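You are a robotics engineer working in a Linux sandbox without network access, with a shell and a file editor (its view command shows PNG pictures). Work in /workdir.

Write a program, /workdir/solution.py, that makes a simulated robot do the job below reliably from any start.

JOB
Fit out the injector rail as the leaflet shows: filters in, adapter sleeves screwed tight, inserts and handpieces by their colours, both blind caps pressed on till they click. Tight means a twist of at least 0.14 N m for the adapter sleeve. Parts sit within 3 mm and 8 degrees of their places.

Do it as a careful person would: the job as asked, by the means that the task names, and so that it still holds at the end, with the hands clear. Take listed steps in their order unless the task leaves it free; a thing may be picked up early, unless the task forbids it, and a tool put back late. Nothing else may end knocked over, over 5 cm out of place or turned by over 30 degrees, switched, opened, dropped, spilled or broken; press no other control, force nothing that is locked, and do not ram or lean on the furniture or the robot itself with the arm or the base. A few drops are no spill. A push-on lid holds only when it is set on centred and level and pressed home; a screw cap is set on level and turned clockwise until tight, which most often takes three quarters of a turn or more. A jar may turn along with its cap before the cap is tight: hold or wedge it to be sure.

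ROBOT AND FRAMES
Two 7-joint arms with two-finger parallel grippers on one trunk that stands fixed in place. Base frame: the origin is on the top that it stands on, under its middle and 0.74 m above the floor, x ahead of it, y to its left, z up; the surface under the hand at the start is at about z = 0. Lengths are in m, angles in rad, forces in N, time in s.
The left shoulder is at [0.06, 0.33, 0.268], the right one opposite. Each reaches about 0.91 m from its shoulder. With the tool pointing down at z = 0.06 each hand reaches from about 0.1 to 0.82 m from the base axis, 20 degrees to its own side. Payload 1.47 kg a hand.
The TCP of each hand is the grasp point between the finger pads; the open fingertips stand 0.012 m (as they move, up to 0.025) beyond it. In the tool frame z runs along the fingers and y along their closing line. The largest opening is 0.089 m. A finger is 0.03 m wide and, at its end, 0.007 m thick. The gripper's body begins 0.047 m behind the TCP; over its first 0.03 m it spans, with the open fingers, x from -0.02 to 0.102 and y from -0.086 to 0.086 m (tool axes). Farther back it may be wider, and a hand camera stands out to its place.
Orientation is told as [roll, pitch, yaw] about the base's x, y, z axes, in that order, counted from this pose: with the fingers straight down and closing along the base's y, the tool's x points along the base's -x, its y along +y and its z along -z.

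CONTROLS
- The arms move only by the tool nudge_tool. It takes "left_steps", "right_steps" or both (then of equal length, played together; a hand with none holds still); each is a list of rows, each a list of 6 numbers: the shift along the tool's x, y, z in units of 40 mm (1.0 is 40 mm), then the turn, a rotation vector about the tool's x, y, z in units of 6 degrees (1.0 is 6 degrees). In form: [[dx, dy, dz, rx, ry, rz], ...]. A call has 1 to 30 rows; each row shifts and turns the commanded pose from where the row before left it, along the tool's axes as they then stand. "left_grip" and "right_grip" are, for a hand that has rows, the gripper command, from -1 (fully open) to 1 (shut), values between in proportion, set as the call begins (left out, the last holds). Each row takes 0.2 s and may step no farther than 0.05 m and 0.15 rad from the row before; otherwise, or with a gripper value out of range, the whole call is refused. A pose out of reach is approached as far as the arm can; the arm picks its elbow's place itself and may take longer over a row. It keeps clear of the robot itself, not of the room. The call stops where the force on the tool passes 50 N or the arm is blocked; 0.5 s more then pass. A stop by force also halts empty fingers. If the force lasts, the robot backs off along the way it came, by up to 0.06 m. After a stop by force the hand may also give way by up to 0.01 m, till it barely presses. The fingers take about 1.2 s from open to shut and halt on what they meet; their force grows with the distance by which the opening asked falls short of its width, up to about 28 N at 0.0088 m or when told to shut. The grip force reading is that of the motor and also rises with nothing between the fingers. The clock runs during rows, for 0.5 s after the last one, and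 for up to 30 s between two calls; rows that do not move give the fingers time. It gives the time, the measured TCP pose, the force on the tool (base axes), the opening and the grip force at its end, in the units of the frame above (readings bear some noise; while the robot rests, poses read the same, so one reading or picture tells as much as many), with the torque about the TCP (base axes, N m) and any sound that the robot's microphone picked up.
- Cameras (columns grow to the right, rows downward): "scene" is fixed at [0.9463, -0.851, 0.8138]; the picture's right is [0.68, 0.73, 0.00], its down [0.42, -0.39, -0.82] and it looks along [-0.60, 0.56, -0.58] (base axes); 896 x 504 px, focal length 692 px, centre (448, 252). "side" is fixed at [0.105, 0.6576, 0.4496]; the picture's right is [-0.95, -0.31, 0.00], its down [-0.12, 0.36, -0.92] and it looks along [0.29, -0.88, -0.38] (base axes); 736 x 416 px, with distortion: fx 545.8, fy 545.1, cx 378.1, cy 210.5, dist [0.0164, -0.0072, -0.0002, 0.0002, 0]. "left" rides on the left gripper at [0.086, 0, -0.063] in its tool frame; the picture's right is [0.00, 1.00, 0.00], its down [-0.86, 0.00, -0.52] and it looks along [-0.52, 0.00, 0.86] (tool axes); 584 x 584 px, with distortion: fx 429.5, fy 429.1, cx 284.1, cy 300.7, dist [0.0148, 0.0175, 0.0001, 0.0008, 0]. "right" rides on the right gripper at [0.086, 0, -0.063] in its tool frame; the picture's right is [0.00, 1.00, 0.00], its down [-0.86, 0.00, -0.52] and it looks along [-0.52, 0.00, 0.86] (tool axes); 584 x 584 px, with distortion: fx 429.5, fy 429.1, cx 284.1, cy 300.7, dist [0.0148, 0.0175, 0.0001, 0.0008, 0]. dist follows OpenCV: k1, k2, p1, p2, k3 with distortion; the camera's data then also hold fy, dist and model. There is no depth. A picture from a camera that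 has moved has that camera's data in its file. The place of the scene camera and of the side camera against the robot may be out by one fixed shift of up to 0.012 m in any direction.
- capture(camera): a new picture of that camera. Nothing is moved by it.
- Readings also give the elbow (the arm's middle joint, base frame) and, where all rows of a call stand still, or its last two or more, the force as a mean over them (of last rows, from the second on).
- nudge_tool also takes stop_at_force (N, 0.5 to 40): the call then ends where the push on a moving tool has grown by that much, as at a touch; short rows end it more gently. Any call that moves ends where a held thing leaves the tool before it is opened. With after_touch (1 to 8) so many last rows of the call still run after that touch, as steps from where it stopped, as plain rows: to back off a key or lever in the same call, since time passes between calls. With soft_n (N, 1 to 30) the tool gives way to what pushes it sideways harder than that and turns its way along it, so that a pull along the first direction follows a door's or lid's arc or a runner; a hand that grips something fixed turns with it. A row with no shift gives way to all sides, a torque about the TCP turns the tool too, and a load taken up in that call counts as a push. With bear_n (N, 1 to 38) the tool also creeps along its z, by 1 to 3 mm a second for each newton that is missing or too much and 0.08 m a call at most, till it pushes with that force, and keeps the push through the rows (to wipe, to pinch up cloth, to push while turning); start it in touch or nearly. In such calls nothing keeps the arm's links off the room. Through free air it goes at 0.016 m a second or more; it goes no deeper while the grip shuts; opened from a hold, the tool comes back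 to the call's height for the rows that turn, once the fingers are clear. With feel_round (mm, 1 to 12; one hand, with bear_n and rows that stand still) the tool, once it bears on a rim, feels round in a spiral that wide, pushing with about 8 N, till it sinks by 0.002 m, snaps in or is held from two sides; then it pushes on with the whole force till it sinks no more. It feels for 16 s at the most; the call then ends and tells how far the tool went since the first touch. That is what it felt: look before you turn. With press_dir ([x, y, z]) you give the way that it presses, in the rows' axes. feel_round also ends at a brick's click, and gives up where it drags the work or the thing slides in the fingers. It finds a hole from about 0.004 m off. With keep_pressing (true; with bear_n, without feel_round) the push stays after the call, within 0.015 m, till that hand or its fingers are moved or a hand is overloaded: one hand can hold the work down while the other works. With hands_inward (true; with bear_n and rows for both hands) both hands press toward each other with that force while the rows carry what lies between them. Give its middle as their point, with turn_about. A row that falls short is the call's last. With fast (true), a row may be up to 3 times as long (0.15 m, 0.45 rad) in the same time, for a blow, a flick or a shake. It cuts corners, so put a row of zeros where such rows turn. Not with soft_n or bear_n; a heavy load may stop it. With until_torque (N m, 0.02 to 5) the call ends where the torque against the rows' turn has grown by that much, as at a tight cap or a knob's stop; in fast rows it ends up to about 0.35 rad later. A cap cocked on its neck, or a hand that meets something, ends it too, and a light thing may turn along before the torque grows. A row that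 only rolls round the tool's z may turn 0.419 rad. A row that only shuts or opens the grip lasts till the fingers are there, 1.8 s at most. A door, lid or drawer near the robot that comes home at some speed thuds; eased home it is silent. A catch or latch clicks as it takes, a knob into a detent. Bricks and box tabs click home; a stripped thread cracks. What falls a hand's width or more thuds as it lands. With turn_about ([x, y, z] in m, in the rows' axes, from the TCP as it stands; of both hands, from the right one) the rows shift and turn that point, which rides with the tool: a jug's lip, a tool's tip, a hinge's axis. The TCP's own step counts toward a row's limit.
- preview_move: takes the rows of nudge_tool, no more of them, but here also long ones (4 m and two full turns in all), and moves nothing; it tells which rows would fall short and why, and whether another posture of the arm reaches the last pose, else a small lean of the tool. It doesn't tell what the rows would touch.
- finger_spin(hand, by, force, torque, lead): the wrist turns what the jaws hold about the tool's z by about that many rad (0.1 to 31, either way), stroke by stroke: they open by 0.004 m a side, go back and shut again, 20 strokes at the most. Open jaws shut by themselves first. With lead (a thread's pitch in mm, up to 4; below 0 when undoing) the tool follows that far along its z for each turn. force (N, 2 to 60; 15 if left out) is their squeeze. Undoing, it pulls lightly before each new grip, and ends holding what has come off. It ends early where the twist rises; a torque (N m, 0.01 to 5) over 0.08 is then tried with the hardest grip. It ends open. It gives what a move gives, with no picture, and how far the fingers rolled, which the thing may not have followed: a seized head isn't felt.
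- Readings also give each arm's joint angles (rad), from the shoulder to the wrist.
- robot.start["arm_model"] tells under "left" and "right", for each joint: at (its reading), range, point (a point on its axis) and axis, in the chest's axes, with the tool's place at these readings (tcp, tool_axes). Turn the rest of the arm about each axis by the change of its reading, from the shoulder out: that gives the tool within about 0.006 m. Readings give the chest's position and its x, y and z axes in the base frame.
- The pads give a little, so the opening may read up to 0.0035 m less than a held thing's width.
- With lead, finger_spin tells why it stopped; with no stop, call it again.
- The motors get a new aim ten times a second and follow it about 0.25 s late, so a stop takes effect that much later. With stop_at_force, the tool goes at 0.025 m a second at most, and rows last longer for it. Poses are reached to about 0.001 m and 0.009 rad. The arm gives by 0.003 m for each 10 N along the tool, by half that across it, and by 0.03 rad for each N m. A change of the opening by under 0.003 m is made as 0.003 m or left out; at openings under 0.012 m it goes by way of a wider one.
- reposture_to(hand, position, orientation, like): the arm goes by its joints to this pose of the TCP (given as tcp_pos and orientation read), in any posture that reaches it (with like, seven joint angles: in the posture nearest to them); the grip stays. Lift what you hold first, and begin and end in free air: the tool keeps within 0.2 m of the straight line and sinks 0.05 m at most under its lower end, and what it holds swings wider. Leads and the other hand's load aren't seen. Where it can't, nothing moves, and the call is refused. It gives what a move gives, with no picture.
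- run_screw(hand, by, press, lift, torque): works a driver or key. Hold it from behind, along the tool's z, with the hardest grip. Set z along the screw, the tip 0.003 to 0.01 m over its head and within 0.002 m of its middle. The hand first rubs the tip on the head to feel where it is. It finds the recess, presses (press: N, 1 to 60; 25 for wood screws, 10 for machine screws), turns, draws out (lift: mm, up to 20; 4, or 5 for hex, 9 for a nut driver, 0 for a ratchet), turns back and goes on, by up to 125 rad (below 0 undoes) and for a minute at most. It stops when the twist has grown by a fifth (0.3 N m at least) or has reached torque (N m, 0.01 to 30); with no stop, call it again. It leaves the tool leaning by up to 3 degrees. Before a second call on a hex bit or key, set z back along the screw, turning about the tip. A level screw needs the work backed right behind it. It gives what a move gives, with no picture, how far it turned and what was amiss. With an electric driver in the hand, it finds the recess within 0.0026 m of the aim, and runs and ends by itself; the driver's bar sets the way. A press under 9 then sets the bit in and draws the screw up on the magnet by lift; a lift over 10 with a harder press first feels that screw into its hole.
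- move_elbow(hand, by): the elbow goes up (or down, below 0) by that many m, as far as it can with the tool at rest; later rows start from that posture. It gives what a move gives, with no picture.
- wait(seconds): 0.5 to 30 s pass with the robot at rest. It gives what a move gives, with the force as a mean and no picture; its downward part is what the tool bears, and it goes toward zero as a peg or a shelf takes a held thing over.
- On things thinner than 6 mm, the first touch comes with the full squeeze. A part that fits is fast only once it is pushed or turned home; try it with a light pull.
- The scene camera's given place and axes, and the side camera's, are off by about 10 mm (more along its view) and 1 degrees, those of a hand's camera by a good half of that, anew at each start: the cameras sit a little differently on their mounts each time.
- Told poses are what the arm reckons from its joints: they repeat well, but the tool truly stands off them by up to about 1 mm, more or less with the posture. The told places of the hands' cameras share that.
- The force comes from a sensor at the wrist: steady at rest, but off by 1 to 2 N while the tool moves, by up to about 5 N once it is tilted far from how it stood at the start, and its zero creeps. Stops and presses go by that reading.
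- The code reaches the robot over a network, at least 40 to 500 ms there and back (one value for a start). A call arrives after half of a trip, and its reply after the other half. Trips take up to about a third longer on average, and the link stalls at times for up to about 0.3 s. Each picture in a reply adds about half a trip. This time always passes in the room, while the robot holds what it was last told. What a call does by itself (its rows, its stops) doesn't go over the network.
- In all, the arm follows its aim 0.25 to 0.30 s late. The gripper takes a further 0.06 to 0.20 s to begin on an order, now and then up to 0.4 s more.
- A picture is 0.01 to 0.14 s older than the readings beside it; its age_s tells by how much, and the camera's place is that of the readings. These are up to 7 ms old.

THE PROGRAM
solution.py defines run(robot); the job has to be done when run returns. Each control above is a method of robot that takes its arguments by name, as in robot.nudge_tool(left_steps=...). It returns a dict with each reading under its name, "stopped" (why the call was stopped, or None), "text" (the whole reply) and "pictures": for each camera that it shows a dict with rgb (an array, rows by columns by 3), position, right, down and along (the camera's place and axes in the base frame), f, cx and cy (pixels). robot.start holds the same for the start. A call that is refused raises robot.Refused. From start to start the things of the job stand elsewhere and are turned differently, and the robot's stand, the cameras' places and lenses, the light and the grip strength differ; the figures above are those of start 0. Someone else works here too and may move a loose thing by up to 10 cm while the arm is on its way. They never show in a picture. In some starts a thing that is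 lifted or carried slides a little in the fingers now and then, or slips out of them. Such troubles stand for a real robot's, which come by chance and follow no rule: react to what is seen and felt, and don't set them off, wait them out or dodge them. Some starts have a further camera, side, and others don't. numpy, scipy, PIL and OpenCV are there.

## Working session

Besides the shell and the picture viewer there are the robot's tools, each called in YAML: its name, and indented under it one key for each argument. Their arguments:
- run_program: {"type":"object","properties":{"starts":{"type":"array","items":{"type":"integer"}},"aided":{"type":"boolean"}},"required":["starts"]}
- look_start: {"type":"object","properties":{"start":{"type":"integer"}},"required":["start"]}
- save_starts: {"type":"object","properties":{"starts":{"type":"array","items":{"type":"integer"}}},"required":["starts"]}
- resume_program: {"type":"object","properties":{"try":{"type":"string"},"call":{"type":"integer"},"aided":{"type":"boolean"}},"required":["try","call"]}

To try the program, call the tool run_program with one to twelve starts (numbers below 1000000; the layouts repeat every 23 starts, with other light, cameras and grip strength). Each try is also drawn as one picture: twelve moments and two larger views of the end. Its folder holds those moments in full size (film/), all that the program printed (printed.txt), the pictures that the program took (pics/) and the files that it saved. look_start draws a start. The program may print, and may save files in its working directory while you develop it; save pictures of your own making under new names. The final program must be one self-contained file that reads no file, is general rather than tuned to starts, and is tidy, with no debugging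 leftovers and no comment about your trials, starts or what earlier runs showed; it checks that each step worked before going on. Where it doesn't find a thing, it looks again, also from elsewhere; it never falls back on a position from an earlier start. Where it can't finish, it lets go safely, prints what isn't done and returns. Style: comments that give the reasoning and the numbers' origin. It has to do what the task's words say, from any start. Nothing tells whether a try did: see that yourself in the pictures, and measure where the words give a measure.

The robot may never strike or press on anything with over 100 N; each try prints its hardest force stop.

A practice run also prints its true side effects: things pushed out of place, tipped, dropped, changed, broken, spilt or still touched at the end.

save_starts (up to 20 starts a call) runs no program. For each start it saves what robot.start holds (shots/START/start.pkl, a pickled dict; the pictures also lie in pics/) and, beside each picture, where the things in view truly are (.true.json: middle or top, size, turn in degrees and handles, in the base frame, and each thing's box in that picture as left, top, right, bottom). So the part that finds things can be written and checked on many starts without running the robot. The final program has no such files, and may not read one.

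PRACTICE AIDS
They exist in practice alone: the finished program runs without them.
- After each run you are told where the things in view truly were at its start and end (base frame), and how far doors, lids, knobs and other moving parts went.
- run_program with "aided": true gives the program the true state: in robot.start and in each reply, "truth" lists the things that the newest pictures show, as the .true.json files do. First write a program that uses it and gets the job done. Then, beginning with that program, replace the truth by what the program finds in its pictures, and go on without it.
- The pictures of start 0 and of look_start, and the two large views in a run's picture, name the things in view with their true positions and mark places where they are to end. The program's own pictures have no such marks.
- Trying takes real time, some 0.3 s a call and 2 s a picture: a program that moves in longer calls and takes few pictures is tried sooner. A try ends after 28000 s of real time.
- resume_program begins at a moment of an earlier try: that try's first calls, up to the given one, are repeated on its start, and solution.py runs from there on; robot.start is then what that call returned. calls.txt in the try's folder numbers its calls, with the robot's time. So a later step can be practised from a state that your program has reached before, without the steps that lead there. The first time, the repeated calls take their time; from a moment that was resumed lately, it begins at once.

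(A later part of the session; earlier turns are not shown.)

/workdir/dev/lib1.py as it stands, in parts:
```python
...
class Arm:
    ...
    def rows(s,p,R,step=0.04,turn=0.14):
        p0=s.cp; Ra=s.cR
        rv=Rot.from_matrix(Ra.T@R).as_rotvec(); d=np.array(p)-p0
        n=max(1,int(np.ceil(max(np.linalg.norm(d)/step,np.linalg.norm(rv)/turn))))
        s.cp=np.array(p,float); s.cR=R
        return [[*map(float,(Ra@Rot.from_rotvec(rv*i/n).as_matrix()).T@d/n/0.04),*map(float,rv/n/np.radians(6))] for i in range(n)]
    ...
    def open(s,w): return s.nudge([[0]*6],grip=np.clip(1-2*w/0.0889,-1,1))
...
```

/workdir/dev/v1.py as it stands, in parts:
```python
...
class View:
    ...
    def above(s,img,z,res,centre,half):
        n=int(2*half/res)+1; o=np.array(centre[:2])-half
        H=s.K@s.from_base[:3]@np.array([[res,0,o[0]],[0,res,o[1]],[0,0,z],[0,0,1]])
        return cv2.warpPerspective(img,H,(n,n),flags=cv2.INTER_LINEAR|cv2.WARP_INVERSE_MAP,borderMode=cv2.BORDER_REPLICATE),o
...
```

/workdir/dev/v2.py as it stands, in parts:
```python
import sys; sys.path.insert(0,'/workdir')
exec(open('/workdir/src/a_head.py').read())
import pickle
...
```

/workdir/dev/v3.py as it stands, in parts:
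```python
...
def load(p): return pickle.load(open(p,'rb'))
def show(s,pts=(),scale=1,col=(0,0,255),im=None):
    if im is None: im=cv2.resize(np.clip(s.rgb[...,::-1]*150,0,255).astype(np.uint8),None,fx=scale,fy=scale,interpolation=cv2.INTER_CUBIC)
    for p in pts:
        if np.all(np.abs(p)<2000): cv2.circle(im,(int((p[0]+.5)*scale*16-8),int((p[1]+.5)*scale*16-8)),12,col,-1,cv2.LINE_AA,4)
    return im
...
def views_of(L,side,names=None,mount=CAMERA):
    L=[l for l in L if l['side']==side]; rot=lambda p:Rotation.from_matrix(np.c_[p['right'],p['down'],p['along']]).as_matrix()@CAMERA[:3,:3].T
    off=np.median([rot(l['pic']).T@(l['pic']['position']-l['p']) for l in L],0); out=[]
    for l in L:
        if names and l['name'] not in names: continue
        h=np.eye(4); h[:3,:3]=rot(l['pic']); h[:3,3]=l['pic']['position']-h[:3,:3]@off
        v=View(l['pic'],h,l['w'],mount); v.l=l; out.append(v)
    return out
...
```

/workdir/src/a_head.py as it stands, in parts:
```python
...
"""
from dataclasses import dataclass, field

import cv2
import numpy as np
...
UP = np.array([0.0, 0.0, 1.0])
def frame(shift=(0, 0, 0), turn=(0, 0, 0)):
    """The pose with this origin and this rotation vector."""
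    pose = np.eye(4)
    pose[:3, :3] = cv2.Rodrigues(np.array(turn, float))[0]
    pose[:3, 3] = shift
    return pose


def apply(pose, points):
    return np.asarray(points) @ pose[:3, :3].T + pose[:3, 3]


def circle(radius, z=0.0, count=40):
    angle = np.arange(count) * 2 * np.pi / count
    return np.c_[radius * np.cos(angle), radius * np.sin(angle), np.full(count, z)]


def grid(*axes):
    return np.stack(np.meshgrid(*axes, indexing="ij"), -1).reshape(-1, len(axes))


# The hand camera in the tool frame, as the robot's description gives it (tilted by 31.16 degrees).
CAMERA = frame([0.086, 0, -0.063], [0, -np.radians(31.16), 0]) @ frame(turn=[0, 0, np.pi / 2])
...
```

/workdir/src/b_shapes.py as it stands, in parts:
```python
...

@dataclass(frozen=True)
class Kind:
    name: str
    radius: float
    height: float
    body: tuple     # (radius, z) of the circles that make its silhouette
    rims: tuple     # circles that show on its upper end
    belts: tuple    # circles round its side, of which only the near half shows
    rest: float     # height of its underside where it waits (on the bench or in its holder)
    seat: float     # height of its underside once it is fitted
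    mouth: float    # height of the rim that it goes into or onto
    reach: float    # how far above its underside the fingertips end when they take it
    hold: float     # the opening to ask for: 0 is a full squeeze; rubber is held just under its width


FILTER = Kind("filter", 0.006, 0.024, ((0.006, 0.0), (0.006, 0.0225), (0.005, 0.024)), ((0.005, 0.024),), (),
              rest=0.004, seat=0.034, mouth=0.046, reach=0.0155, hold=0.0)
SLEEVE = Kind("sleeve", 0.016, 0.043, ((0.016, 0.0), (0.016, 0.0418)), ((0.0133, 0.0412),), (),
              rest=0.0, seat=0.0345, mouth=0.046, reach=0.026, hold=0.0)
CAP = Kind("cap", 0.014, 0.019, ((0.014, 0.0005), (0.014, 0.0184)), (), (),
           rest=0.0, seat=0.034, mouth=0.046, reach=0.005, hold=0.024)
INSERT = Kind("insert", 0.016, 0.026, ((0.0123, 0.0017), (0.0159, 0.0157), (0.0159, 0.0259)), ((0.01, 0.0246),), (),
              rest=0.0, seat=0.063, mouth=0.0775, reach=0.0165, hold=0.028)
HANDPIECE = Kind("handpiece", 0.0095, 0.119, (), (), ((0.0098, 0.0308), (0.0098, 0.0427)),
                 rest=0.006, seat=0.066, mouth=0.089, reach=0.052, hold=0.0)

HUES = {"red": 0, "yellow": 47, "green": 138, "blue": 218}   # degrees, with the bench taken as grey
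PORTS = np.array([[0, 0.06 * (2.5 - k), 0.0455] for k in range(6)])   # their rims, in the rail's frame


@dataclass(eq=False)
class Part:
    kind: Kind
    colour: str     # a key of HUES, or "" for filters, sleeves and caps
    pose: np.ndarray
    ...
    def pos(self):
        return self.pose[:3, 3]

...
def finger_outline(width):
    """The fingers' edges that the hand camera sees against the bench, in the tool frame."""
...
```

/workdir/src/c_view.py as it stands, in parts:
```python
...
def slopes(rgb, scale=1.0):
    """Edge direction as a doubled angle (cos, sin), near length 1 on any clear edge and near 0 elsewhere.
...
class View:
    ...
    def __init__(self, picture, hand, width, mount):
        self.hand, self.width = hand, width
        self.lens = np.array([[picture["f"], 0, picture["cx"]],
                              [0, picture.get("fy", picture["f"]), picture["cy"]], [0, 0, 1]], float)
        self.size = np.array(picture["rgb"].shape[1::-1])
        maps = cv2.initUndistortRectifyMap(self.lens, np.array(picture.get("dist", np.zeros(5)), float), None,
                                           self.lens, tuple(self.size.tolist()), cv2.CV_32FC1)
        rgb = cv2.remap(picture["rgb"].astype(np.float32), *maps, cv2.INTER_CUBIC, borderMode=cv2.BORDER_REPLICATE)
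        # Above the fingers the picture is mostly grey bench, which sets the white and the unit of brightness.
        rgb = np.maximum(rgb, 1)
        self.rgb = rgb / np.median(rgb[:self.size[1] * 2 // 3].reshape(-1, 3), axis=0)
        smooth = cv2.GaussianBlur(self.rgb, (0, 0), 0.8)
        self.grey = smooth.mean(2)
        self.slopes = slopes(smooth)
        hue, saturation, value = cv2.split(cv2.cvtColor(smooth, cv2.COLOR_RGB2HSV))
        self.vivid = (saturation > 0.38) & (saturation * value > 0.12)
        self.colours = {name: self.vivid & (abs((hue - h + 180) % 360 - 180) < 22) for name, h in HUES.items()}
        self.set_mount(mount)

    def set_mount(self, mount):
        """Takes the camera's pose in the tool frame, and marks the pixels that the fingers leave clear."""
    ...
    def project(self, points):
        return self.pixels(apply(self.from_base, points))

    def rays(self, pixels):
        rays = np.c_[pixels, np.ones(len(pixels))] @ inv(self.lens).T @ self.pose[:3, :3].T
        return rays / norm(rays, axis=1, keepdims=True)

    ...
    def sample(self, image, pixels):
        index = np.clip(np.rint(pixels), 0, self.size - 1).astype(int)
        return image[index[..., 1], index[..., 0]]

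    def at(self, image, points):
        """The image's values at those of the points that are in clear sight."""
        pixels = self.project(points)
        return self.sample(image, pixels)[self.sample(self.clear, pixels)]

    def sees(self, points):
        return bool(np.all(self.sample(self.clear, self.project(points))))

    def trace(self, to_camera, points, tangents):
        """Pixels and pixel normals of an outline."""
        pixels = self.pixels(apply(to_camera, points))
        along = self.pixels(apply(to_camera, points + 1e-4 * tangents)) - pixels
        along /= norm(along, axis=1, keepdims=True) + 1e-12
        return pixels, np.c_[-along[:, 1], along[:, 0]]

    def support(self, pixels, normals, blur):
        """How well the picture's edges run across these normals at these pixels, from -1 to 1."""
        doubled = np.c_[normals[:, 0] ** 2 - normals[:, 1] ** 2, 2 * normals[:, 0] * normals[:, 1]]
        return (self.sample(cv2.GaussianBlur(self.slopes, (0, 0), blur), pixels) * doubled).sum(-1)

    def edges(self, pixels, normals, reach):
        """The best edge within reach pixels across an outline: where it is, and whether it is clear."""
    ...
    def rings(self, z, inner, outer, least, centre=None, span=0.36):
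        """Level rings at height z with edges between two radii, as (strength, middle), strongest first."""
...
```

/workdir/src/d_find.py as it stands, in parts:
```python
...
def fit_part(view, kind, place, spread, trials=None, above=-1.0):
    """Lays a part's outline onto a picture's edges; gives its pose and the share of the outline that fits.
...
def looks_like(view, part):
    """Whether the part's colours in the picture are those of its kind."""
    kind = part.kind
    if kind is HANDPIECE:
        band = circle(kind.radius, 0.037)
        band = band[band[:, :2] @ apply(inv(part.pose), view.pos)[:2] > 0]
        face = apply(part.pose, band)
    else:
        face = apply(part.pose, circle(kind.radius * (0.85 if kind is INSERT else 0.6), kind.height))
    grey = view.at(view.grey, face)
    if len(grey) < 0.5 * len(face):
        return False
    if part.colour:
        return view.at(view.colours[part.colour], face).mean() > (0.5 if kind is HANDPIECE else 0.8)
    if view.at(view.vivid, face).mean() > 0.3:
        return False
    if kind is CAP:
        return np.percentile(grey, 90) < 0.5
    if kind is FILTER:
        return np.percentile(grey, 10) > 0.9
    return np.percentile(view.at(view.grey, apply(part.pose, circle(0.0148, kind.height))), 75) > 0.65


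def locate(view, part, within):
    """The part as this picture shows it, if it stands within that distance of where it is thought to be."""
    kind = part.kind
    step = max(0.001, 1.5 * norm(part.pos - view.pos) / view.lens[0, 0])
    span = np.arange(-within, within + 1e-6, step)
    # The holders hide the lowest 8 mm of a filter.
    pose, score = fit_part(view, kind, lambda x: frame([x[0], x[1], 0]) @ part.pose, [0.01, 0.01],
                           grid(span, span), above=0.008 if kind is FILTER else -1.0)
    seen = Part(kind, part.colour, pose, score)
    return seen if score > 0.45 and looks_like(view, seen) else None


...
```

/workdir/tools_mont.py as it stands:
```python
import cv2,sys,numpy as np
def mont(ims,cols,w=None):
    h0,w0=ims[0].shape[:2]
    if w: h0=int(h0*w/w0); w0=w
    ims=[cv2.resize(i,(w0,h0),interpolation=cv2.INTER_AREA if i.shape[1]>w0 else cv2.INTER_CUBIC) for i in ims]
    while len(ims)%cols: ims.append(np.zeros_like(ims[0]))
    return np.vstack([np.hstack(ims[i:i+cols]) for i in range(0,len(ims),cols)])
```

View /workdir/tmp/m1.png

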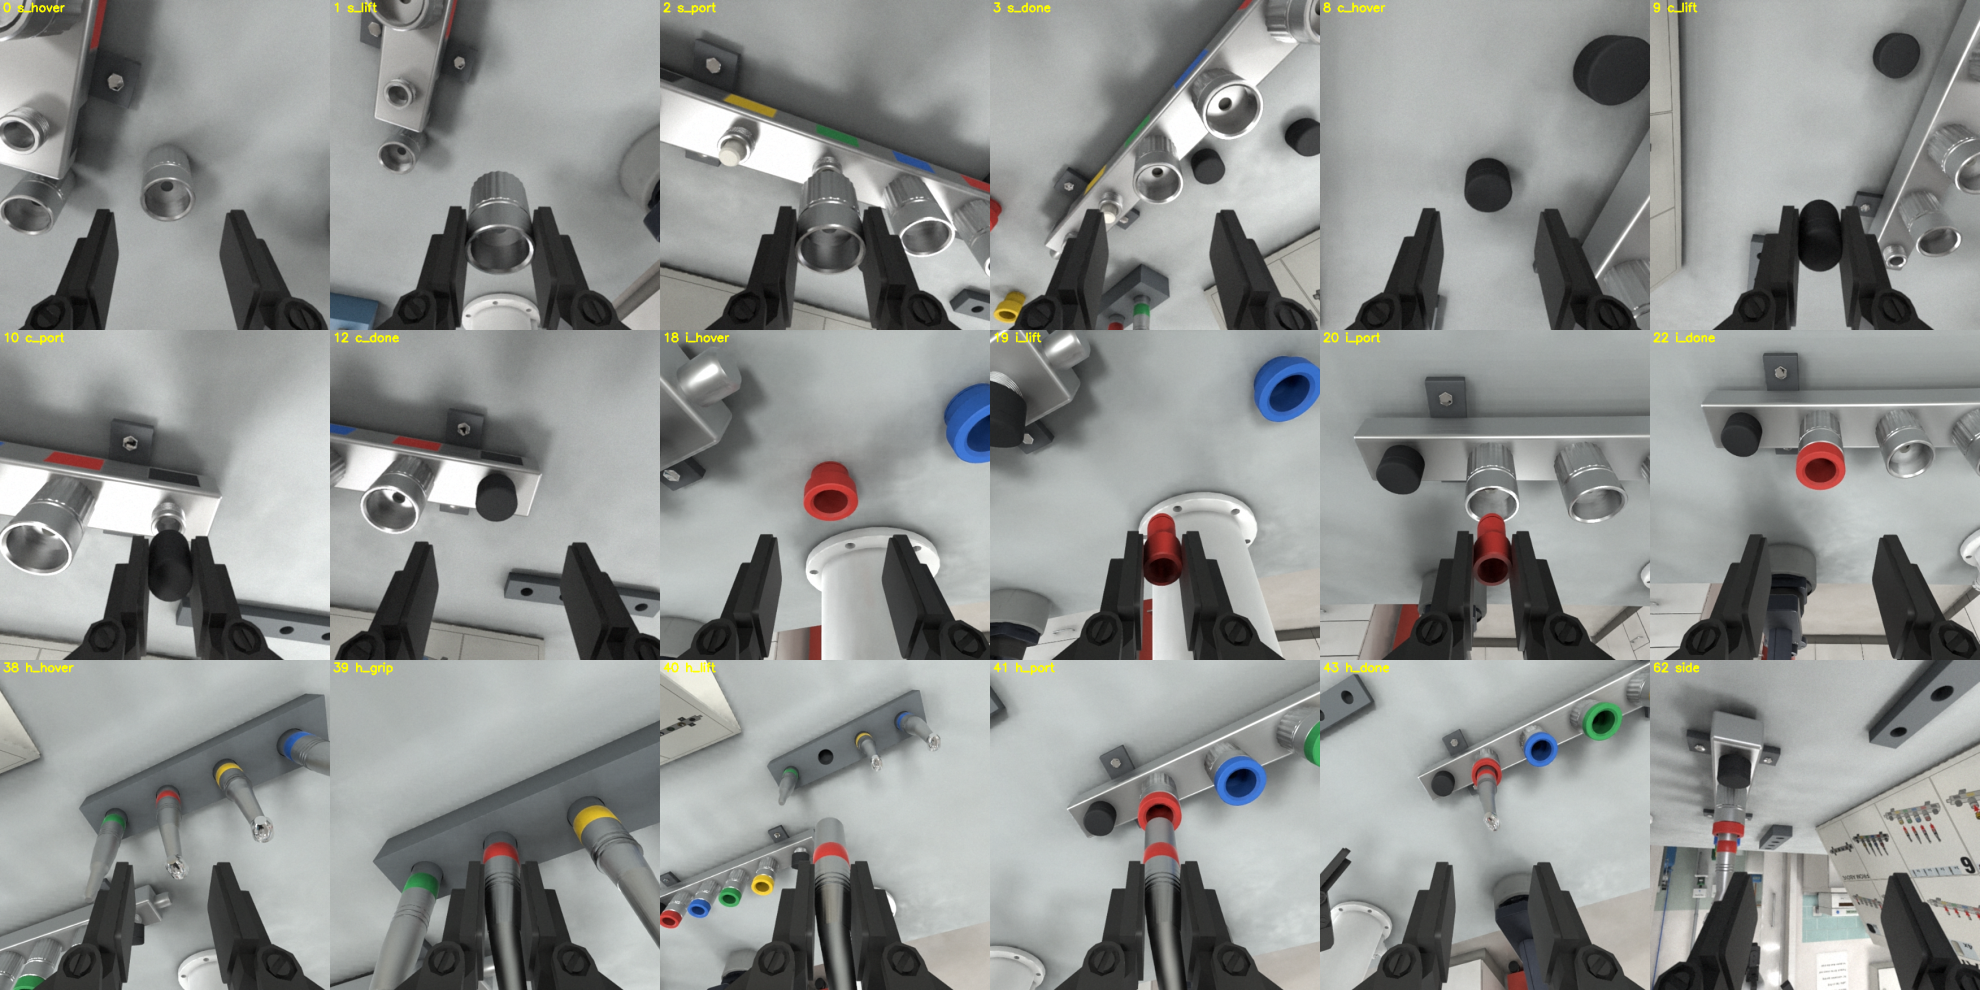

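View /workdir/tmp/m0.png

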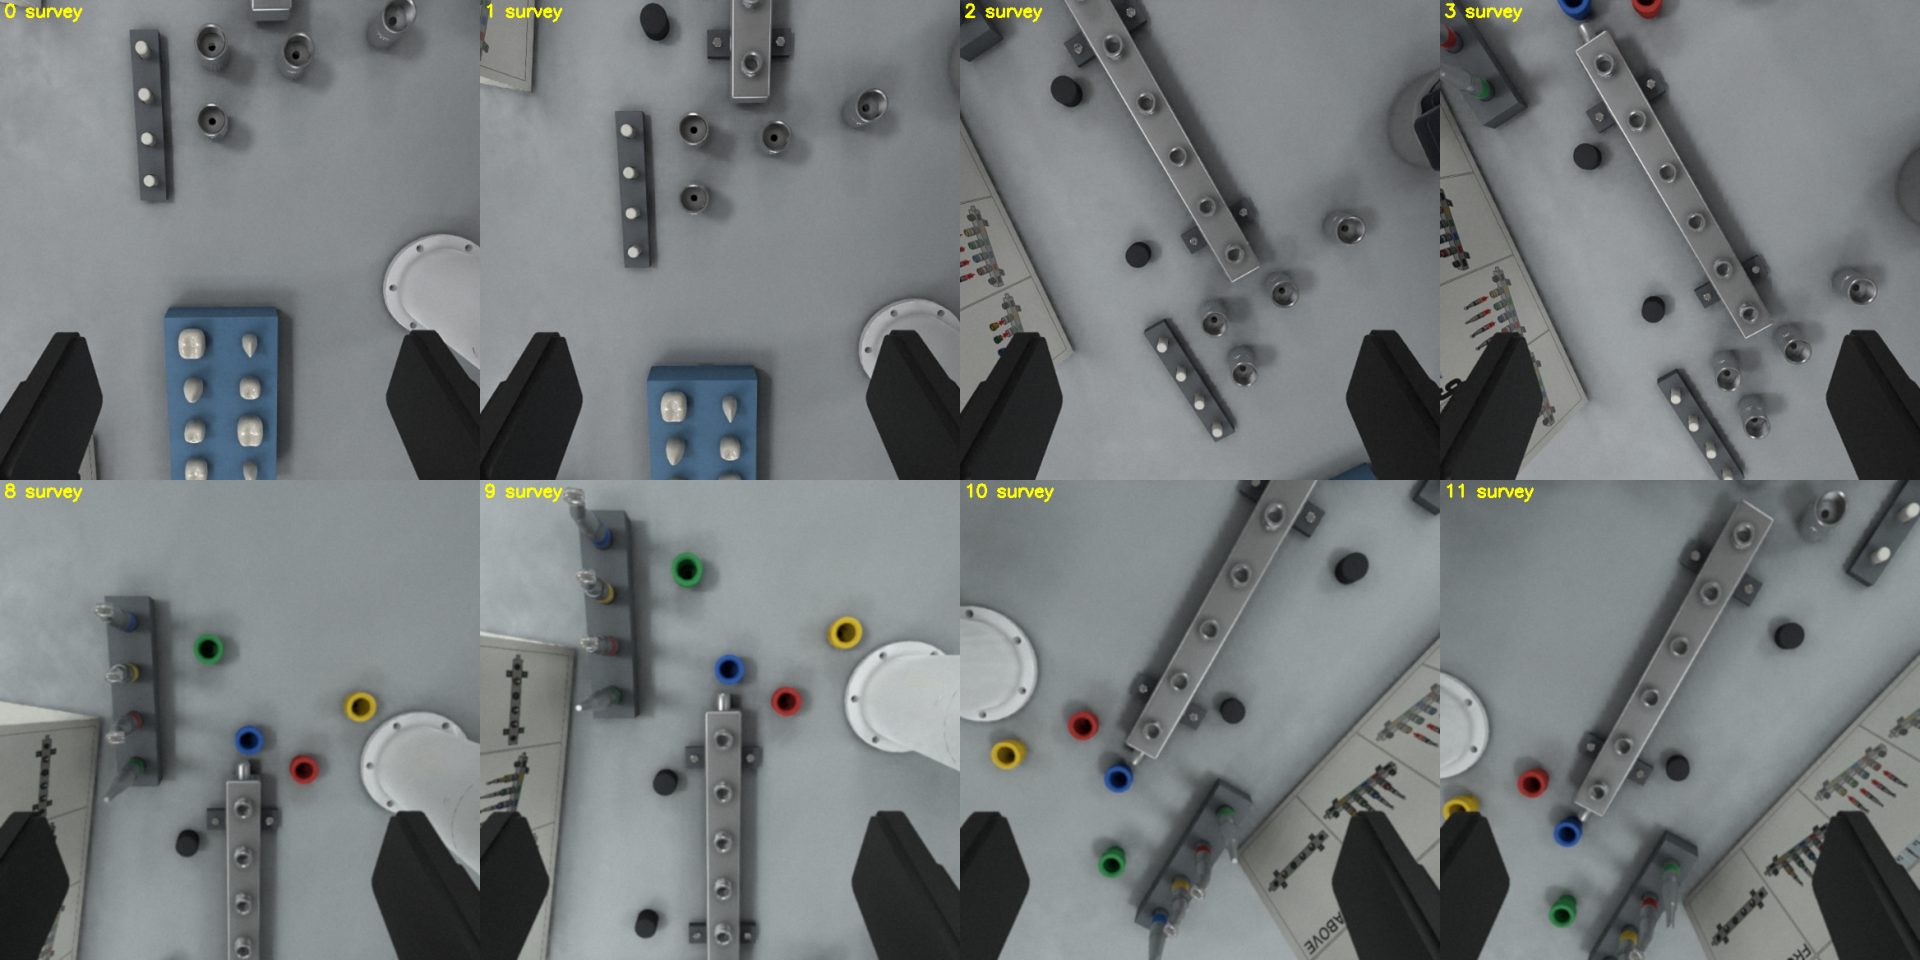

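```bash
cd /workdir; ls runs/009_start1 runs/009_start1/pics | head -30; head -c 700 runs/009_start1/calls.txt; df -h . | tail -1; python3 - <<'E'
import sys; sys.path.insert(0,'dev')
from v3 import *
S=load('shots/3/start.pkl'); print([k for k in S]); m=S['arm_model']['left']; print(np.array(m['range']).T, m['point'], m['axis'])
rot=lambda p:Rotation.from_matrix(np.c_[p['right'],p['down'],p['along']]).as_matrix()@CAMERA[:3,:3].T
for s in (1,3,5,22):
    S=load(f'shots/{s}/start.pkl'); L=load(f'runs/009_start{s}/log.pkl')
    for side in ('left','right'):
        p=S['pictures'][side]; o=np.array([rot(l['pic']).T@(l['pic']['position']-l['p']) for l in L if l['side']==side])
        print(s,side,rot(p).T@(np.array(p['position'])-S[side+'_tcp_pos'])*1e3,np.median(o,0)*1e3,o.std(0)*1e3,S[side+'_tcp_pos'],S[side+'_orientation'])
E
grep -h "grip\|spin" runs/008_start0/out.txt | cut -c1-200 | head -30
```

```text
runs/009_start1:
calls.txt
film
film.png
log.pkl
out.txt
pics
printed.txt
solution.py

runs/009_start1/pics:
000_left.json
000_left.png
000_right.json
000_right.png
000_scene.json
000_scene.png
000_side.json
000_side.png
008_left.json
008_left.png
010_left.json
010_left.png
012_left.json
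012_left.png
015_left.json
015_left.png
020_left.json
020_left.png
023_left.json
1 0.9 s nudge_tool
2 4.7 s reposture_to
3 5.6 s nudge_tool
4 8.7 s reposture_to
5 10.6 s reposture_to
6 10.8 s capture
7 12.1 s reposture_to
8 12.2 s capture
9 14.7 s reposture_to
10 14.9 s capture
11 16.1 s reposture_to
12 16.2 s capture
13 18.4 s reposture_to
14 20.1 s nudge_tool
15 21.4 s reposture_to
16 21.6 s capture
17 23.1 s nudge_tool
18 25.8 s reposture_to
19 25.9 s capture
20 27.3 s nudge_tool
21 29.9 s reposture_to
22 30.1 s capture
23 31.5 s nudge_tool
24 34.1 s reposture_to
25 34.3 s capture
26 36.3 s nudge_tool
27 37.8 s nudge_tool
28 41.9 s reposture_to
29 45.3 s reposture_to
30 45.4 s capture
31 46.7 s reposture_to
32 46.8 s capture
33 51.6 s reposture_to
34 51.8 s capture
35/dev/vda        252G  2.2G   79G   3% /
['stopped', 'text', 'clock', 'left_tcp_pos', 'left_orientation', 'left_contact_force', 'left_wrist_torque', 'left_width', 'left_grip_force', 'left_joint angles', 'left_elbow', 'right_tcp_pos', 'right_orientation', 'right_contact_force', 'right_wrist_torque', 'right_width', 'right_grip_force', 'right_joint angles', 'right_elbow', 'chest position', 'chest axes', 'pictures', 'arm_model']
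[[-3.0543 -2.0246 -3.0543 -0.0524 -3.0543 -1.6581 -3.0543]
 [ 3.0543  2.0595  3.0543  3.1591  3.0543  3.1067  3.0543]] [[0.06, 0.33, 0.0], [0.06, 0.33, 0.0], [0.0995, 0.3072, 0.2895], [0.1388, 0.2734, 0.2814], [0.4052, 0.0454, 0.2632], [0.4052, 0.0454, 0.2632], [0.4626, -0.0044, 0.1661]] [[0.0, 0.0, -1.0], [0.5, 0.866, 0.0], [-0.1347, 0.0778, -0.9878], [0.6487, 0.7605, -0.0286], [-0.7273, 0.6306, 0.2711], [0.6551, 0.7556, -0.0002], [0.0002, 0.0, 1.0]]
1 left [ 86.4715  -0.5478 -62.6383] [ 86.0611  -0.5782 -62.8078] [0.1621 0.1369 0.1069] [0.4585, 0.0597, 0.3591] [0.002, -0.002, -0.004]
1 right [ 86.2055   0.4059 -63.1557] [ 86.2869   0.344  -63.1716] [0.1046 0.1464 0.2267] [0.2497, -0.6826, 0.3377] [0.0, 0.0, 0.0]
3 left [ 85.9677  -0.5848 -63.1806] [ 85.8558  -0.6961 -62.9083] [0.2042 0.2144 0.297 ] [0.4626, -0.0044, 0.2842] [0.0, 0.0, 0.0]
3 right [ 83.6756   0.2302 -59.3177] [ 83.6044   0.3235 -58.9609] [0.185  0.2125 0.2572] [0.3978, -0.443, 0.3407] [0.0, -0.002, 0.0]
5 left [ 86.1407  -0.3955 -62.9444] [ 86.0769  -0.492  -62.7408] [0.1539 0.1386 0.1657] [0.3872, 0.0605, 0.3282] [0.0, 0.0, 0.0]
5 right [ 86.1918   0.2779 -63.2107] [ 86.204    0.3763 -63.2143] [0.1799 0.1311 0.1664] [0.4836, -0.4139, 0.2921] [0.0, -0.001, 0.002]
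22 left [ 86.0037  -0.5187 -63.0307] [ 86.0511  -0.6527 -62.8358] [0.1391 0.2919 0.2287] [0.3757, 0.519, 0.3547] [0.0, 0.0, -0.002]
22 right [ 85.5373   0.5478 -61.9871] [ 85.5351   0.4061 -62.0748] [0.27   0.1387 0.2567] [0.4628, 0.0031, 0.3407] [0.0, 0.0, 0.0]
grip t 324.4 p [0.1839 0.0255 0.0532] w 0.0316 g 28.1 F [ 0.1  0.1 -0.2] T [0.   0.03 0.01] q7 -0.15  
spin t 398.2 p [ 0.2643 -0.1692  0.089 ] w 0.0472 g 0.1 F [ 0.2  0.  -0.5] T [-0.01  0.03  0.01] q7 -2.473  
grip t 408.8 p [0.2595 0.066  0.0571] w 0.0316 g 27.8 F [-1.   0.2  3.9] T [-0.03  0.02  0.  ] q7 -2.436  
spin t 482.8 p [ 0.2651 -0.2294  0.0924] w 0.0472 g 0.0 F [ 0.1  0.1 -0.3] T [-0.01  0.01  0.01] q7 -2.761  
grip t 494.9 p [ 0.3613 -0.0842  0.0297] w 0.0199 g 27.7 F [-0.2  0.   0.1] T [0.   0.   0.01] q7 -0.438  
grip t 533.7 p [ 0.3175 -0.1582  0.0295] w 0.0199 g 28.0 F [0.  0.1 0. ] T [0.   0.01 0.01] q7 1.038  
grip t 582.5 p [ 0.1886 -0.3457  0.0414] w 0.0183 g 27.7 F [-0.6  0.3  3. ] T [-0.01 -0.08 -0.01] q7 0.724  
grip t 609.1 p [ 0.1949 -0.4286  0.0421] w 0.0187 g 28.3 F [-0.4 -0.1  3.8] T [ 0.   -0.05 -0.01] q7 0.284  
grip t 635.8 p [ 0.1942 -0.4812  0.0422] w 0.0183 g 28.4 F [-0.5  0.7  3.8] T [ 0.02 -0.03  0.01] q7 0.34  
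grip t 662.1 p [ 0.2721 -0.4732  0.0422] w 0.0183 g 27.7 F [-0.7  1.4  3.8] T [-0.03 -0.05 -0.01] q7 0.037  
grip t 690.7 p [ 0.3845 -0.3891  0.0829] w 0.0172 g 28.1 F [-0.6  0.2  0.3] T [ 0.02 -0.1   0.  ] q7 0.258  
h_grip right tcp-cmd [-0.4  0.3  0.1] cam-cmd [ 0.2  0.6 -0.2] [0.9 3.2 1.3] q [-0.2 -0.2 -0.   2.7 -0.   0.6  0.3]
grip t 722.4 p [ 0.3854 -0.4932  0.0828] w 0.0175 g 28.0 F [-0.4  0.2  0.7] T [ 0.02 -0.07  0.01] q7 -0.028  
h_grip right tcp-cmd [0.4 0.  0.2] cam-cmd [ 0.6  0.2 -0.2] [ 1.2 -0.9  1.1] q [-0.5 -0.1 -0.   2.6  0.   0.6 -0. ]
grip t 754.3 p [ 0.3845 -0.3371  0.0831] w 0.0175 g 27.9 F [-0.6 -0.1  0.8] T [ 0.06 -0.09  0.  ] q7 0.41  
h_grip right tcp-cmd [-0.4  0.3 -0.1] cam-cmd [ 0.1  0.6 -0.2] [3.9 3.5 2.6] q [-0.  -0.2  0.   2.7  0.   0.6  0.4]
grip t 784.5 p [ 0.385  -0.4407  0.0834] w 0.0168 g 28.2 F [-0.6  0.4  0.7] T [ 0.  -0.1  0. ] q7 0.112  
h_grip right tcp-cmd [-0.1 -0.3 -0.4] cam-cmd [ 0.3  0.1 -0.5] [ 1.4 -0.3  4.4] q [-0.3 -0.2 -0.   2.7 -0.   0.6  0.1]
```

```bash
cd /workdir; python3 - <<'E'
import re
p='src/a_head.py'; s=open(p).read()
s=s.replace("from dataclasses import dataclass, field\n","from dataclasses import dataclass\nfrom itertools import combinations\n")
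s=s.replace('''# The hand camera in''','''def raised(pose, height):
    return frame([0, 0, height]) @ pose


def apart(a, b):
    """The distance between two points as seen from above."""
    return norm(a[:2] - b[:2])


def turn_between(a, b):
    return Rotation.from_matrix(a[:3, :3].T @ b[:3, :3]).as_rotvec()


class Setback(Exception):
    """A step did not go as planned; the part is tried again from a fresh look."""


# The hand camera in''')
open(p,'w').write(s)

p='src/b_shapes.py'; s=open(p).read()
a=s.index("@dataclass(frozen=True)"); b=s.index("HUES =")
s=s[:a]+'''@dataclass(frozen=True)
class Kind:
    name: str
    radius: float
    height: float
    rest: float         # height of its underside where it waits (on the bench or in its holder)
    seat: float         # height of its underside once it is fitted
    mouth: float        # height of the rim that it goes into or onto
    slack: float        # first touch no higher than this above the seat: it is in, not on that rim
    reach: float        # how far above its underside the fingertips end when they take it
    body: tuple         # (radius, z) of the circles that make its silhouette
    rims: tuple = ()    # circles that show on its upper end
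    belts: tuple = ()   # circles round its side, of which only the near half shows
    sunk: float = 0.0   # how deep it stands in its holder
    hold: float = 0.0   # the opening to ask for: 0 is a full squeeze; rubber is held 4 mm under its width

    @property
    def opening(self):
        """Leaves 7 mm of air on either side."""
        return 2 * self.radius + 0.014


FILTER = Kind("filter", 0.006, 0.024, rest=0.004, seat=0.034, mouth=0.046, slack=0.004, reach=0.0155, sunk=0.008,
              body=((0.006, 0.0), (0.006, 0.0225), (0.005, 0.024)), rims=((0.005, 0.024),))
SLEEVE = Kind("sleeve", 0.016, 0.043, rest=0.0, seat=0.0345, mouth=0.046, slack=0.007, reach=0.026,
              body=((0.016, 0.0), (0.016, 0.0418)), rims=((0.0133, 0.0412),))
CAP = Kind("cap", 0.014, 0.019, rest=0.0, seat=0.034, mouth=0.046, slack=0.009, reach=0.006, hold=0.024,
           body=((0.014, 0.0005), (0.014, 0.0184)))
INSERT = Kind("insert", 0.016, 0.026, rest=0.0, seat=0.063, mouth=0.0775, slack=0.006, reach=0.0165, hold=0.028,
              body=((0.0123, 0.0017), (0.0159, 0.0157), (0.0159, 0.0259)), rims=((0.01, 0.0246),))
HANDPIECE = Kind("handpiece", 0.0095, 0.119, rest=0.006, seat=0.066, mouth=0.089, slack=0.005, reach=0.052, sunk=0.024,
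                 body=(), belts=((0.0098, 0.0308), (0.0098, 0.0427)))

'''+s[b:]
open(p,'w').write(s)

p='src/c_view.py'; s=open(p).read()
s=s.replace("        self.slopes = slopes(smooth)\n","        self.slopes = {blur: cv2.GaussianBlur(slopes(smooth), (0, 0), blur) for blur in (0.5, 1.5, 3)}\n")
s=s.replace("self.sample(cv2.GaussianBlur(self.slopes, (0, 0), blur), pixels)","self.sample(self.slopes[blur], pixels)")
open(p,'w').write(s)

p='src/d_find.py'; s=open(p).read()
s=s.replace('''    # The holders hide the lowest 8 mm of a filter.
    pose, score = fit_part(view, kind, lambda x: frame([x[0], x[1], 0]) @ part.pose, [0.01, 0.01],
                           grid(span, span), above=0.008 if kind is FILTER else -1.0)
    seen = Part(kind, part.colour, pose, score)
    return seen if score > 0.45 and looks_like(view, seen) else None
''','''    hidden = kind.mouth - kind.seat if part.pos[2] > 0.02 and kind not in (SLEEVE, CAP) else kind.sunk
    pose, score = fit_part(view, kind, lambda x: frame([x[0], x[1], 0]) @ part.pose, [0.01, 0.01],
                           grid(span, span), above=hidden)
    seen = Part(kind, part.colour, pose, score)
    # A black cap shows nearly all of its outline, and other black things show up to 0.7 of it.
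    return seen if score > (0.75 if kind is CAP else 0.45) and looks_like(view, seen) else None
''')
s=s.replace('''    return np.percentile(view.at(view.grey, apply(part.pose, circle(0.0148, kind.height))), 75) > 0.65
''','''    rim = apply(part.pose, circle(0.0148, kind.height))
    wall = apply(part.pose, circle(0.014, kind.height / 2))
    return view.sees(rim[::10]) and np.median(view.at(view.grey, rim)) > 0.55 and view.at(view.vivid, wall).mean() < 0.2
''')
open(p,'w').write(s)
E
cat > src/e_calibrate.py <<'E'


def find_rail(view):
    """The rail's pose, with x away from the robot, from a row of six evenly spaced port rims; or None."""
    rims = np.array([middle for _, middle in view.rings(PORTS[0, 2], 0.006, 0.0098, 0.3)[:30]])
    for a, b in combinations(rims, 2):
        # Before it is calibrated, a camera's scale may be off by 7 %. Glare may hide one of the rims.
        if abs(norm(b - a) / 0.3 - 1) < 0.1:
            misses = norm(np.linspace(a, b, 6)[:, None] - rims, axis=2).min(1)
            if (misses < 0.004).sum() >= 5:
                across = np.cross(b - a, UP)
                across *= np.sign(across @ (a + b))
                return frame((a + b) / 2 * [1, 1, 0], UP * np.arctan2(across[1], across[0]))
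    return None


def finger_misfit(views, mount, reach):
    """Finds the fingers' edges near where this mount puts them; gives their misfit (pixels) for any mount."""
    matches = []
    for view in views:
        points, tangents = finger_outline(view.width)
        pixels, normals = view.trace(inv(mount), points, tangents)
        found, clear = view.edges(pixels, normals, reach)
        matches.append((points[clear], found[clear], normals[clear]))
    points, found, normals = map(np.vstack, zip(*matches))
    return lambda other: ((views[0].pixels(apply(inv(other), points)) - found) * normals).sum(1)


def mount_from_fingers(views):
    """The camera's pose in the tool frame, from pictures of its own fingers at several openings."""
    # The told place is off by up to 10 mm across the view and 20 mm along it, and its axes by about 0.01 rad.
    across = np.arange(-0.016, 0.0161, 0.0012)
    shifts, support = grid(across, across, np.arange(-0.03, 0.031, 0.003)), 0
    for view in views:
        points, tangents = (rows[::3] for rows in finger_outline(view.width))
        _, normals = view.trace(inv(CAMERA), points, tangents)
        support += view.support(view.pixels(apply(inv(CAMERA), points) - shifts[:, None]), normals, 3).mean(1)
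    x = np.r_[shifts[support.argmax()], 0, 0, 0]
    for reach in (6, 4, 2, 2):
        misfit = finger_misfit(views, CAMERA @ frame(x[:3], x[3:]), reach)
        x = least_squares(lambda y: np.r_[misfit(CAMERA @ frame(y[:3], y[3:])) / 0.3, y[3:] / 0.01], x,
                          loss="cauchy", x_scale=1e-3).x
    return CAMERA @ frame(x[:3], x[3:])


def port_near(view, point, within):
    """The middle of the bare port's rim that this picture shows within that distance of the point, or None."""
    if view.sees(point + circle(0.012)):
        for _, middle in view.rings(point[2], 0.006, 0.0098, 0.35, point, within + 0.015):
            if apart(middle, point) < within:
                return middle
    return None


def mount_and_rail(views, mount, rail):
    """Refines both from pictures of the rail at four turns of the wrist.

    The fingers alone leave the camera's pitch uncertain by 0.01 rad; the ports must stay put while the
    wrist turns, which settles it. The weights are the scatter of each kind of measurement.
    """
    for within in (0.025, 0.006):
        sightings = []
        for view in views:
            view.set_mount(mount)
            for k, point in enumerate(apply(rail, PORTS)):
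                middle = port_near(view, point, within)
                if middle is not None:
                    sightings.append((view, k, view.project(middle)))
        if len({view for view, _, _ in sightings}) < 3 or len({k for _, k, _ in sightings}) < 3:
            raise Setback("too few of the rail's ports showed to calibrate a camera")
        fingers = finger_misfit(views, mount, 2)

        def misfit(x):
            moved, ports = mount @ frame(x[:3], x[3:6]), apply(rail @ frame(x[6:9], UP * x[9]), PORTS)
            seen = [view.pixels(apply(inv(view.hand @ moved), ports[k])) - pixel for view, k, pixel in sightings]
            return np.r_[fingers(moved), np.ravel(seen) / 0.5, x[8] / 0.0006]

        x = least_squares(misfit, np.zeros(10), loss="soft_l1", x_scale=1e-3).x
        mount, rail = mount @ frame(x[:3], x[3:6]), rail @ frame([x[6], x[7], 0], UP * x[9])
    return mount, rail


def read_labels(views, rail):
    """The colours of the labels under the four middle ports, on the rail's -x side; None unless all show."""
    colours = []
    for port in PORTS[1:5]:
        label = apply(rail, grid([-0.0204], port[1] + np.linspace(-0.01, 0.01, 7), [0.017, 0.02, 0.023]))
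        facing = [view for view in views if apply(inv(rail), view.pos)[0] < -0.05]
        votes = {colour: sum(view.at(view.colours[colour], label).sum() for view in facing) for colour in HUES}
        colour = max(votes, key=votes.get)
        if votes[colour] < max(10, 0.7 * sum(votes.values())):
            return None
        colours.append(colour)
    return colours if len(set(colours)) == 4 else None


def textured_points(views):
    """Points in space that two of the pictures show alike; most are print on a leaflet."""
    sift, features, points = cv2.SIFT_create(contrastThreshold=0.03), [], [np.zeros((0, 3))]
    for view in views:
        keys, looks = sift.detectAndCompute(np.uint8(np.clip(150 * view.grey, 0, 255)), np.uint8(view.clear))
        if len(keys) > 2:
            features.append((view, view.rays([key.pt for key in keys]), looks))
    for (a, rays_a, looks_a), (b, rays_b, looks_b) in combinations(features, 2):
        pairs = [(best.queryIdx, best.trainIdx) for best, second in cv2.BFMatcher().knnMatch(looks_a, looks_b, k=2)
                 if best.distance < 0.8 * second.distance]
        if pairs and norm(b.pos - a.pos) > 0.06:
            u, v = rays_a[[i for i, _ in pairs]], rays_b[[j for _, j in pairs]]
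            normal = np.cross(u, v)
            square = (normal ** 2).sum(1) + 1e-12
            depth = (np.cross(b.pos - a.pos, v) * normal).sum(1) / square
            meet = (abs(normal @ (b.pos - a.pos)) < 0.003 * np.sqrt(square)) & (depth > 0.1) & (depth < 0.8)
            points.append(a.pos + u[meet] * depth[meet, None])
    return np.vstack(points)


def find_boards(views):
    """The leaflets as leaning planes: (pose on the lower edge with y along it and z up the sheet, width, height)."""
    points = textured_points(views)
    points = points[(points[:, 2] > 0.01) & (points[:, 2] < 0.35)]
    chance, boards = np.random.default_rng(0), []
    while len(points) >= 15:
        a, b, c = points[chance.integers(len(points), size=(3, 1500))]
        normals = np.cross(b - a, c - a)
        normals /= norm(normals, axis=1, keepdims=True) + 1e-12
        on_plane = abs(normals @ points.T - (normals * a).sum(1, keepdims=True)) < 0.004
        on_plane[(abs(normals[:, 2]) < 0.3) | (abs(normals[:, 2]) > 0.7)] = False   # it leans by 17 to 45 degrees
        sheet = on_plane[on_plane.sum(1).argmax()]
        if sheet.sum() < 15:
            break
        middle = points[sheet].mean(0)
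        normal = np.linalg.svd(points[sheet] - middle, full_matrices=False)[2][2]
        normal *= -np.sign(normal[2])
        pose = frame(middle, UP * np.arctan2(normal[1], normal[0])) @ frame(turn=[0, -np.arcsin(normal[2]), 0])
        _, left, _ = np.percentile(apply(inv(pose), points[sheet]), 1, axis=0)
        _, right, top = np.percentile(apply(inv(pose), points[sheet]), 99, axis=0)
        foot = -middle[2] / pose[2, 2]
        if min(right - left, top - foot) > 0.1:
            boards.append((pose @ frame([0, (left + right) / 2, foot]), right - left, top - foot))
        points = points[abs(apply(inv(pose), points)[:, 0]) > 0.012]
    return boards
E
cat > dev/t10.py <<'E'
from v3 import *
MO=load('/workdir/tmp/mounts.pkl')
for s in (1,2,3,5,7,10,13,15,19,22):
    L=load(f'/workdir/runs/009_start{s}/log.pkl'); allv=[]
    for side in ('left','right'):
        t0=time.time(); S=views_of(L,side,['survey']); rails=[find_rail(v) for v in S]; rail=next(r for r in rails if r is not None)
        V=views_of(L,side,['calib']); m=mount_from_fingers(V); m2,r2=mount_and_rail(V,m,rail)
        for v in S+V: v.set_mount(m2)
        d=inv(MO[s,side])@m2
        print(s,side,''.join('-+'[r is not None] for r in rails),rail[:2,3],r2[:2,3],np.degrees(np.arctan2(r2[1,0],r2[0,0])).round(2),d[:3,3]*1e3,read_labels(V,r2),round(time.time()-t0,1))
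        allv+=S
    t0=time.time()
    for p,w,h in find_boards(allv): print('    board',p[:3,3],'yaw',np.degrees(np.arctan2(p[1,0],p[0,0])).round(1),'lean',np.degrees(np.arccos(p[2,2])).round(1),round(w,3),round(h,3),round(time.time()-t0,1))
E
cd dev; python3 t10.py
```

```text
1 left ---+ [ 0.2607 -0.1421] [ 0.2647 -0.1396] -0.16 [ 0.0021 -0.0132  0.0021] ['red', 'blue', 'green', 'yellow'] 2.0
1 right ---+ [ 0.2585 -0.1388] [ 0.2647 -0.1401] 0.11 [-0.0063  0.0131 -0.0006] ['red', 'blue', 'green', 'yellow'] 1.8
    board [ 0.2382 -0.2607  0.    ] yaw 11.6 lean 43.4 0.43 0.204 0.3
    board [ 0.387  -0.1573  0.    ] yaw 178.6 lean 26.2 0.577 0.31 0.3
2 left ---+ [ 0.2602 -0.141 ] [ 0.2646 -0.1398] 0.06 [ 0.004   0.0169 -0.0187] ['red', 'blue', 'green', 'yellow'] 1.7
2 right ---+ [ 0.2682 -0.1394] [ 0.2662 -0.1384] -0.21 [-0.0791 -0.0079  0.0088] ['red', 'blue', 'green', 'yellow'] 1.7
    board [ 0.4632 -0.1795  0.    ] yaw 7.8 lean 30.8 0.375 0.102 0.3
    board [ 0.4241 -0.0147  0.    ] yaw -174.8 lean 36.5 0.83 0.145 0.3
    board [ 0.3662 -0.0238  0.    ] yaw -175.7 lean 37.8 0.901 0.17 0.3
    board [ 0.2237 -0.0083  0.    ] yaw -0.5 lean 42.6 0.613 0.305 0.3
    board [ 0.2722 -0.416   0.    ] yaw 81.1 lean 43.3 0.373 0.394 0.3
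3 left ---+ [ 0.2648 -0.1447] [ 0.2652 -0.1398] 0.11 [-0.0322 -0.0078  0.0045] ['red', 'blue', 'green', 'yellow'] 1.7
3 right ---+ [ 0.2634 -0.1359] [ 0.265 -0.139] -0.06 [-0.0565  0.0142 -0.0017] ['red', 'blue', 'green', 'yellow'] 1.7
    board [ 0.3585 -0.1761  0.    ] yaw -2.4 lean 42.4 0.68 0.164 0.4
    board [0.3906 0.     0.    ] yaw -177.1 lean 17.0 0.881 0.231 0.4
    board [0.223  0.0451 0.    ] yaw -1.3 lean 40.7 0.762 0.213 0.4
5 left ---+ [ 0.2628 -0.1364] [ 0.2652 -0.14  ] 0.07 [ 0.0021  0.0287 -0.0212] ['red', 'blue', 'green', 'yellow'] 1.8
5 right --++ [ 0.257  -0.2002] [ 0.2655 -0.1995] 0.21 [ 0.022  -0.0094  0.0061] None 1.8
    board [ 0.389  -0.0055  0.    ] yaw 179.7 lean 34.4 0.879 0.229 0.3
    board [ 0.1993 -0.1047  0.    ] yaw -22.4 lean 33.3 0.557 0.284 0.3
    board [ 0.2385 -0.1908  0.    ] yaw 8.1 lean 43.7 0.561 0.159 0.3
7 left ---+ [ 0.2636 -0.1345] [ 0.2644 -0.14  ] 0.11 [ 0.0354  0.0132 -0.0096] ['red', 'blue', 'green', 'yellow'] 1.8
7 right ---+ [ 0.2671 -0.1414] [ 0.2639 -0.1399] -0.07 [-0.0369 -0.0242  0.0189] ['red', 'blue', 'green', 'yellow'] 1.7
    board [ 0.2376 -0.1435  0.    ] yaw -6.5 lean 34.0 0.421 0.278 0.3
    board [ 0.2576 -0.2886 -0.    ] yaw 13.3 lean 37.2 0.361 0.233 0.3
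    board [ 0.3557 -0.1173  0.    ] yaw -2.7 lean 43.0 0.64 0.166 0.3
    board [0.2278 0.015  0.    ] yaw -3.8 lean 30.4 0.857 0.273 0.3
10 left ---+ [ 0.2672 -0.1408] [ 0.2642 -0.1391] 0.04 [-0.0073  0.0096 -0.0396] ['red', 'blue', 'green', 'yellow'] 1.8
10 right ---+ [ 0.2679 -0.14  ] [ 0.2646 -0.1391] -0.07 [ 0.0302  0.0186 -0.0148] ['red', 'blue', 'green', 'yellow'] 1.8
    board [ 0.3645 -0.1376  0.    ] yaw -2.5 lean 30.4 0.68 0.136 0.3
    board [0.258  0.0333 0.    ] yaw -0.9 lean 21.6 0.863 0.301 0.3
    board [ 0.4172 -0.0206  0.    ] yaw -176.1 lean 31.7 0.931 0.294 0.3
13 left ---+ [ 0.2651 -0.1502] [ 0.2649 -0.1399] -0.02 [-0.0105 -0.0566  0.0201] ['red', 'blue', 'green', 'yellow'] 1.8
13 right ---+ [ 0.2611 -0.1441] [ 0.265  -0.1401] -0.09 [-0.0072  0.0279 -0.0063] ['red', 'blue', 'green', 'yellow'] 1.8
    board [ 0.3713 -0.1193  0.    ] yaw -3.4 lean 26.2 0.596 0.131 0.4
    board [ 0.2374 -0.0654  0.    ] yaw -13.0 lean 31.4 0.596 0.115 0.4
    board [0.2499 0.0606 0.    ] yaw -0.7 lean 33.2 0.763 0.245 0.4
    board [0.4187 0.0144 0.    ] yaw -170.7 lean 35.9 0.689 0.155 0.4
15 left ---+ [ 0.2681 -0.1472] [ 0.264  -0.1402] -0.03 [ 0.0282  0.0394 -0.0123] ['red', 'blue', 'green', 'yellow'] 1.9
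15 right ---+ [ 0.2593 -0.1358] [ 0.2643 -0.1394] 0.14 [ 0.0163  0.0337 -0.0074] ['red', 'blue', 'green', 'yellow'] 1.8
    board [ 0.1659 -0.1227  0.    ] yaw 21.0 lean 40.8 0.713 0.281 0.3
    board [ 0.2441 -0.028   0.    ] yaw 1.2 lean 28.9 0.674 0.266 0.3
19 left ---+ [ 0.2633 -0.1469] [ 0.2648 -0.1399] 0.0 [ 0.0223 -0.0031 -0.008 ] ['red', 'blue', 'green', 'yellow'] 1.8
19 right ---+ [ 0.2584 -0.1367] [ 0.264  -0.1405] -0.18 [ 0.011   0.0074 -0.0012] ['red', 'blue', 'green', 'yellow'] 1.8
    board [0.2833 0.0052 0.    ] yaw 4.4 lean 27.9 0.906 0.135 0.3
    board [ 0.3881 -0.1098  0.    ] yaw 178.7 lean 29.0 0.625 0.181 0.3
    board [ 0.2246 -0.2011  0.    ] yaw 0.8 lean 29.5 0.363 0.295 0.3
22 left -++---+-- [0.2328 0.1414] [0.2299 0.1378] -45.08 [-0.0062 -0.0205  0.0086] ['red', 'blue', 'green', 'yellow'] 3.1Traceback (most recent call last):
  File "/workdir/dev/t10.py", line 6, in <module>
    t0=time.time(); S=views_of(L,side,['survey']); rails=[find_rail(v) for v in S]; rail=next(r for r in rails if r is not None)
                                                                                         ~~~~^^^^^^^^^^^^^^^^^^^^^^^^^^^^^^^^^^^
StopIteration
```

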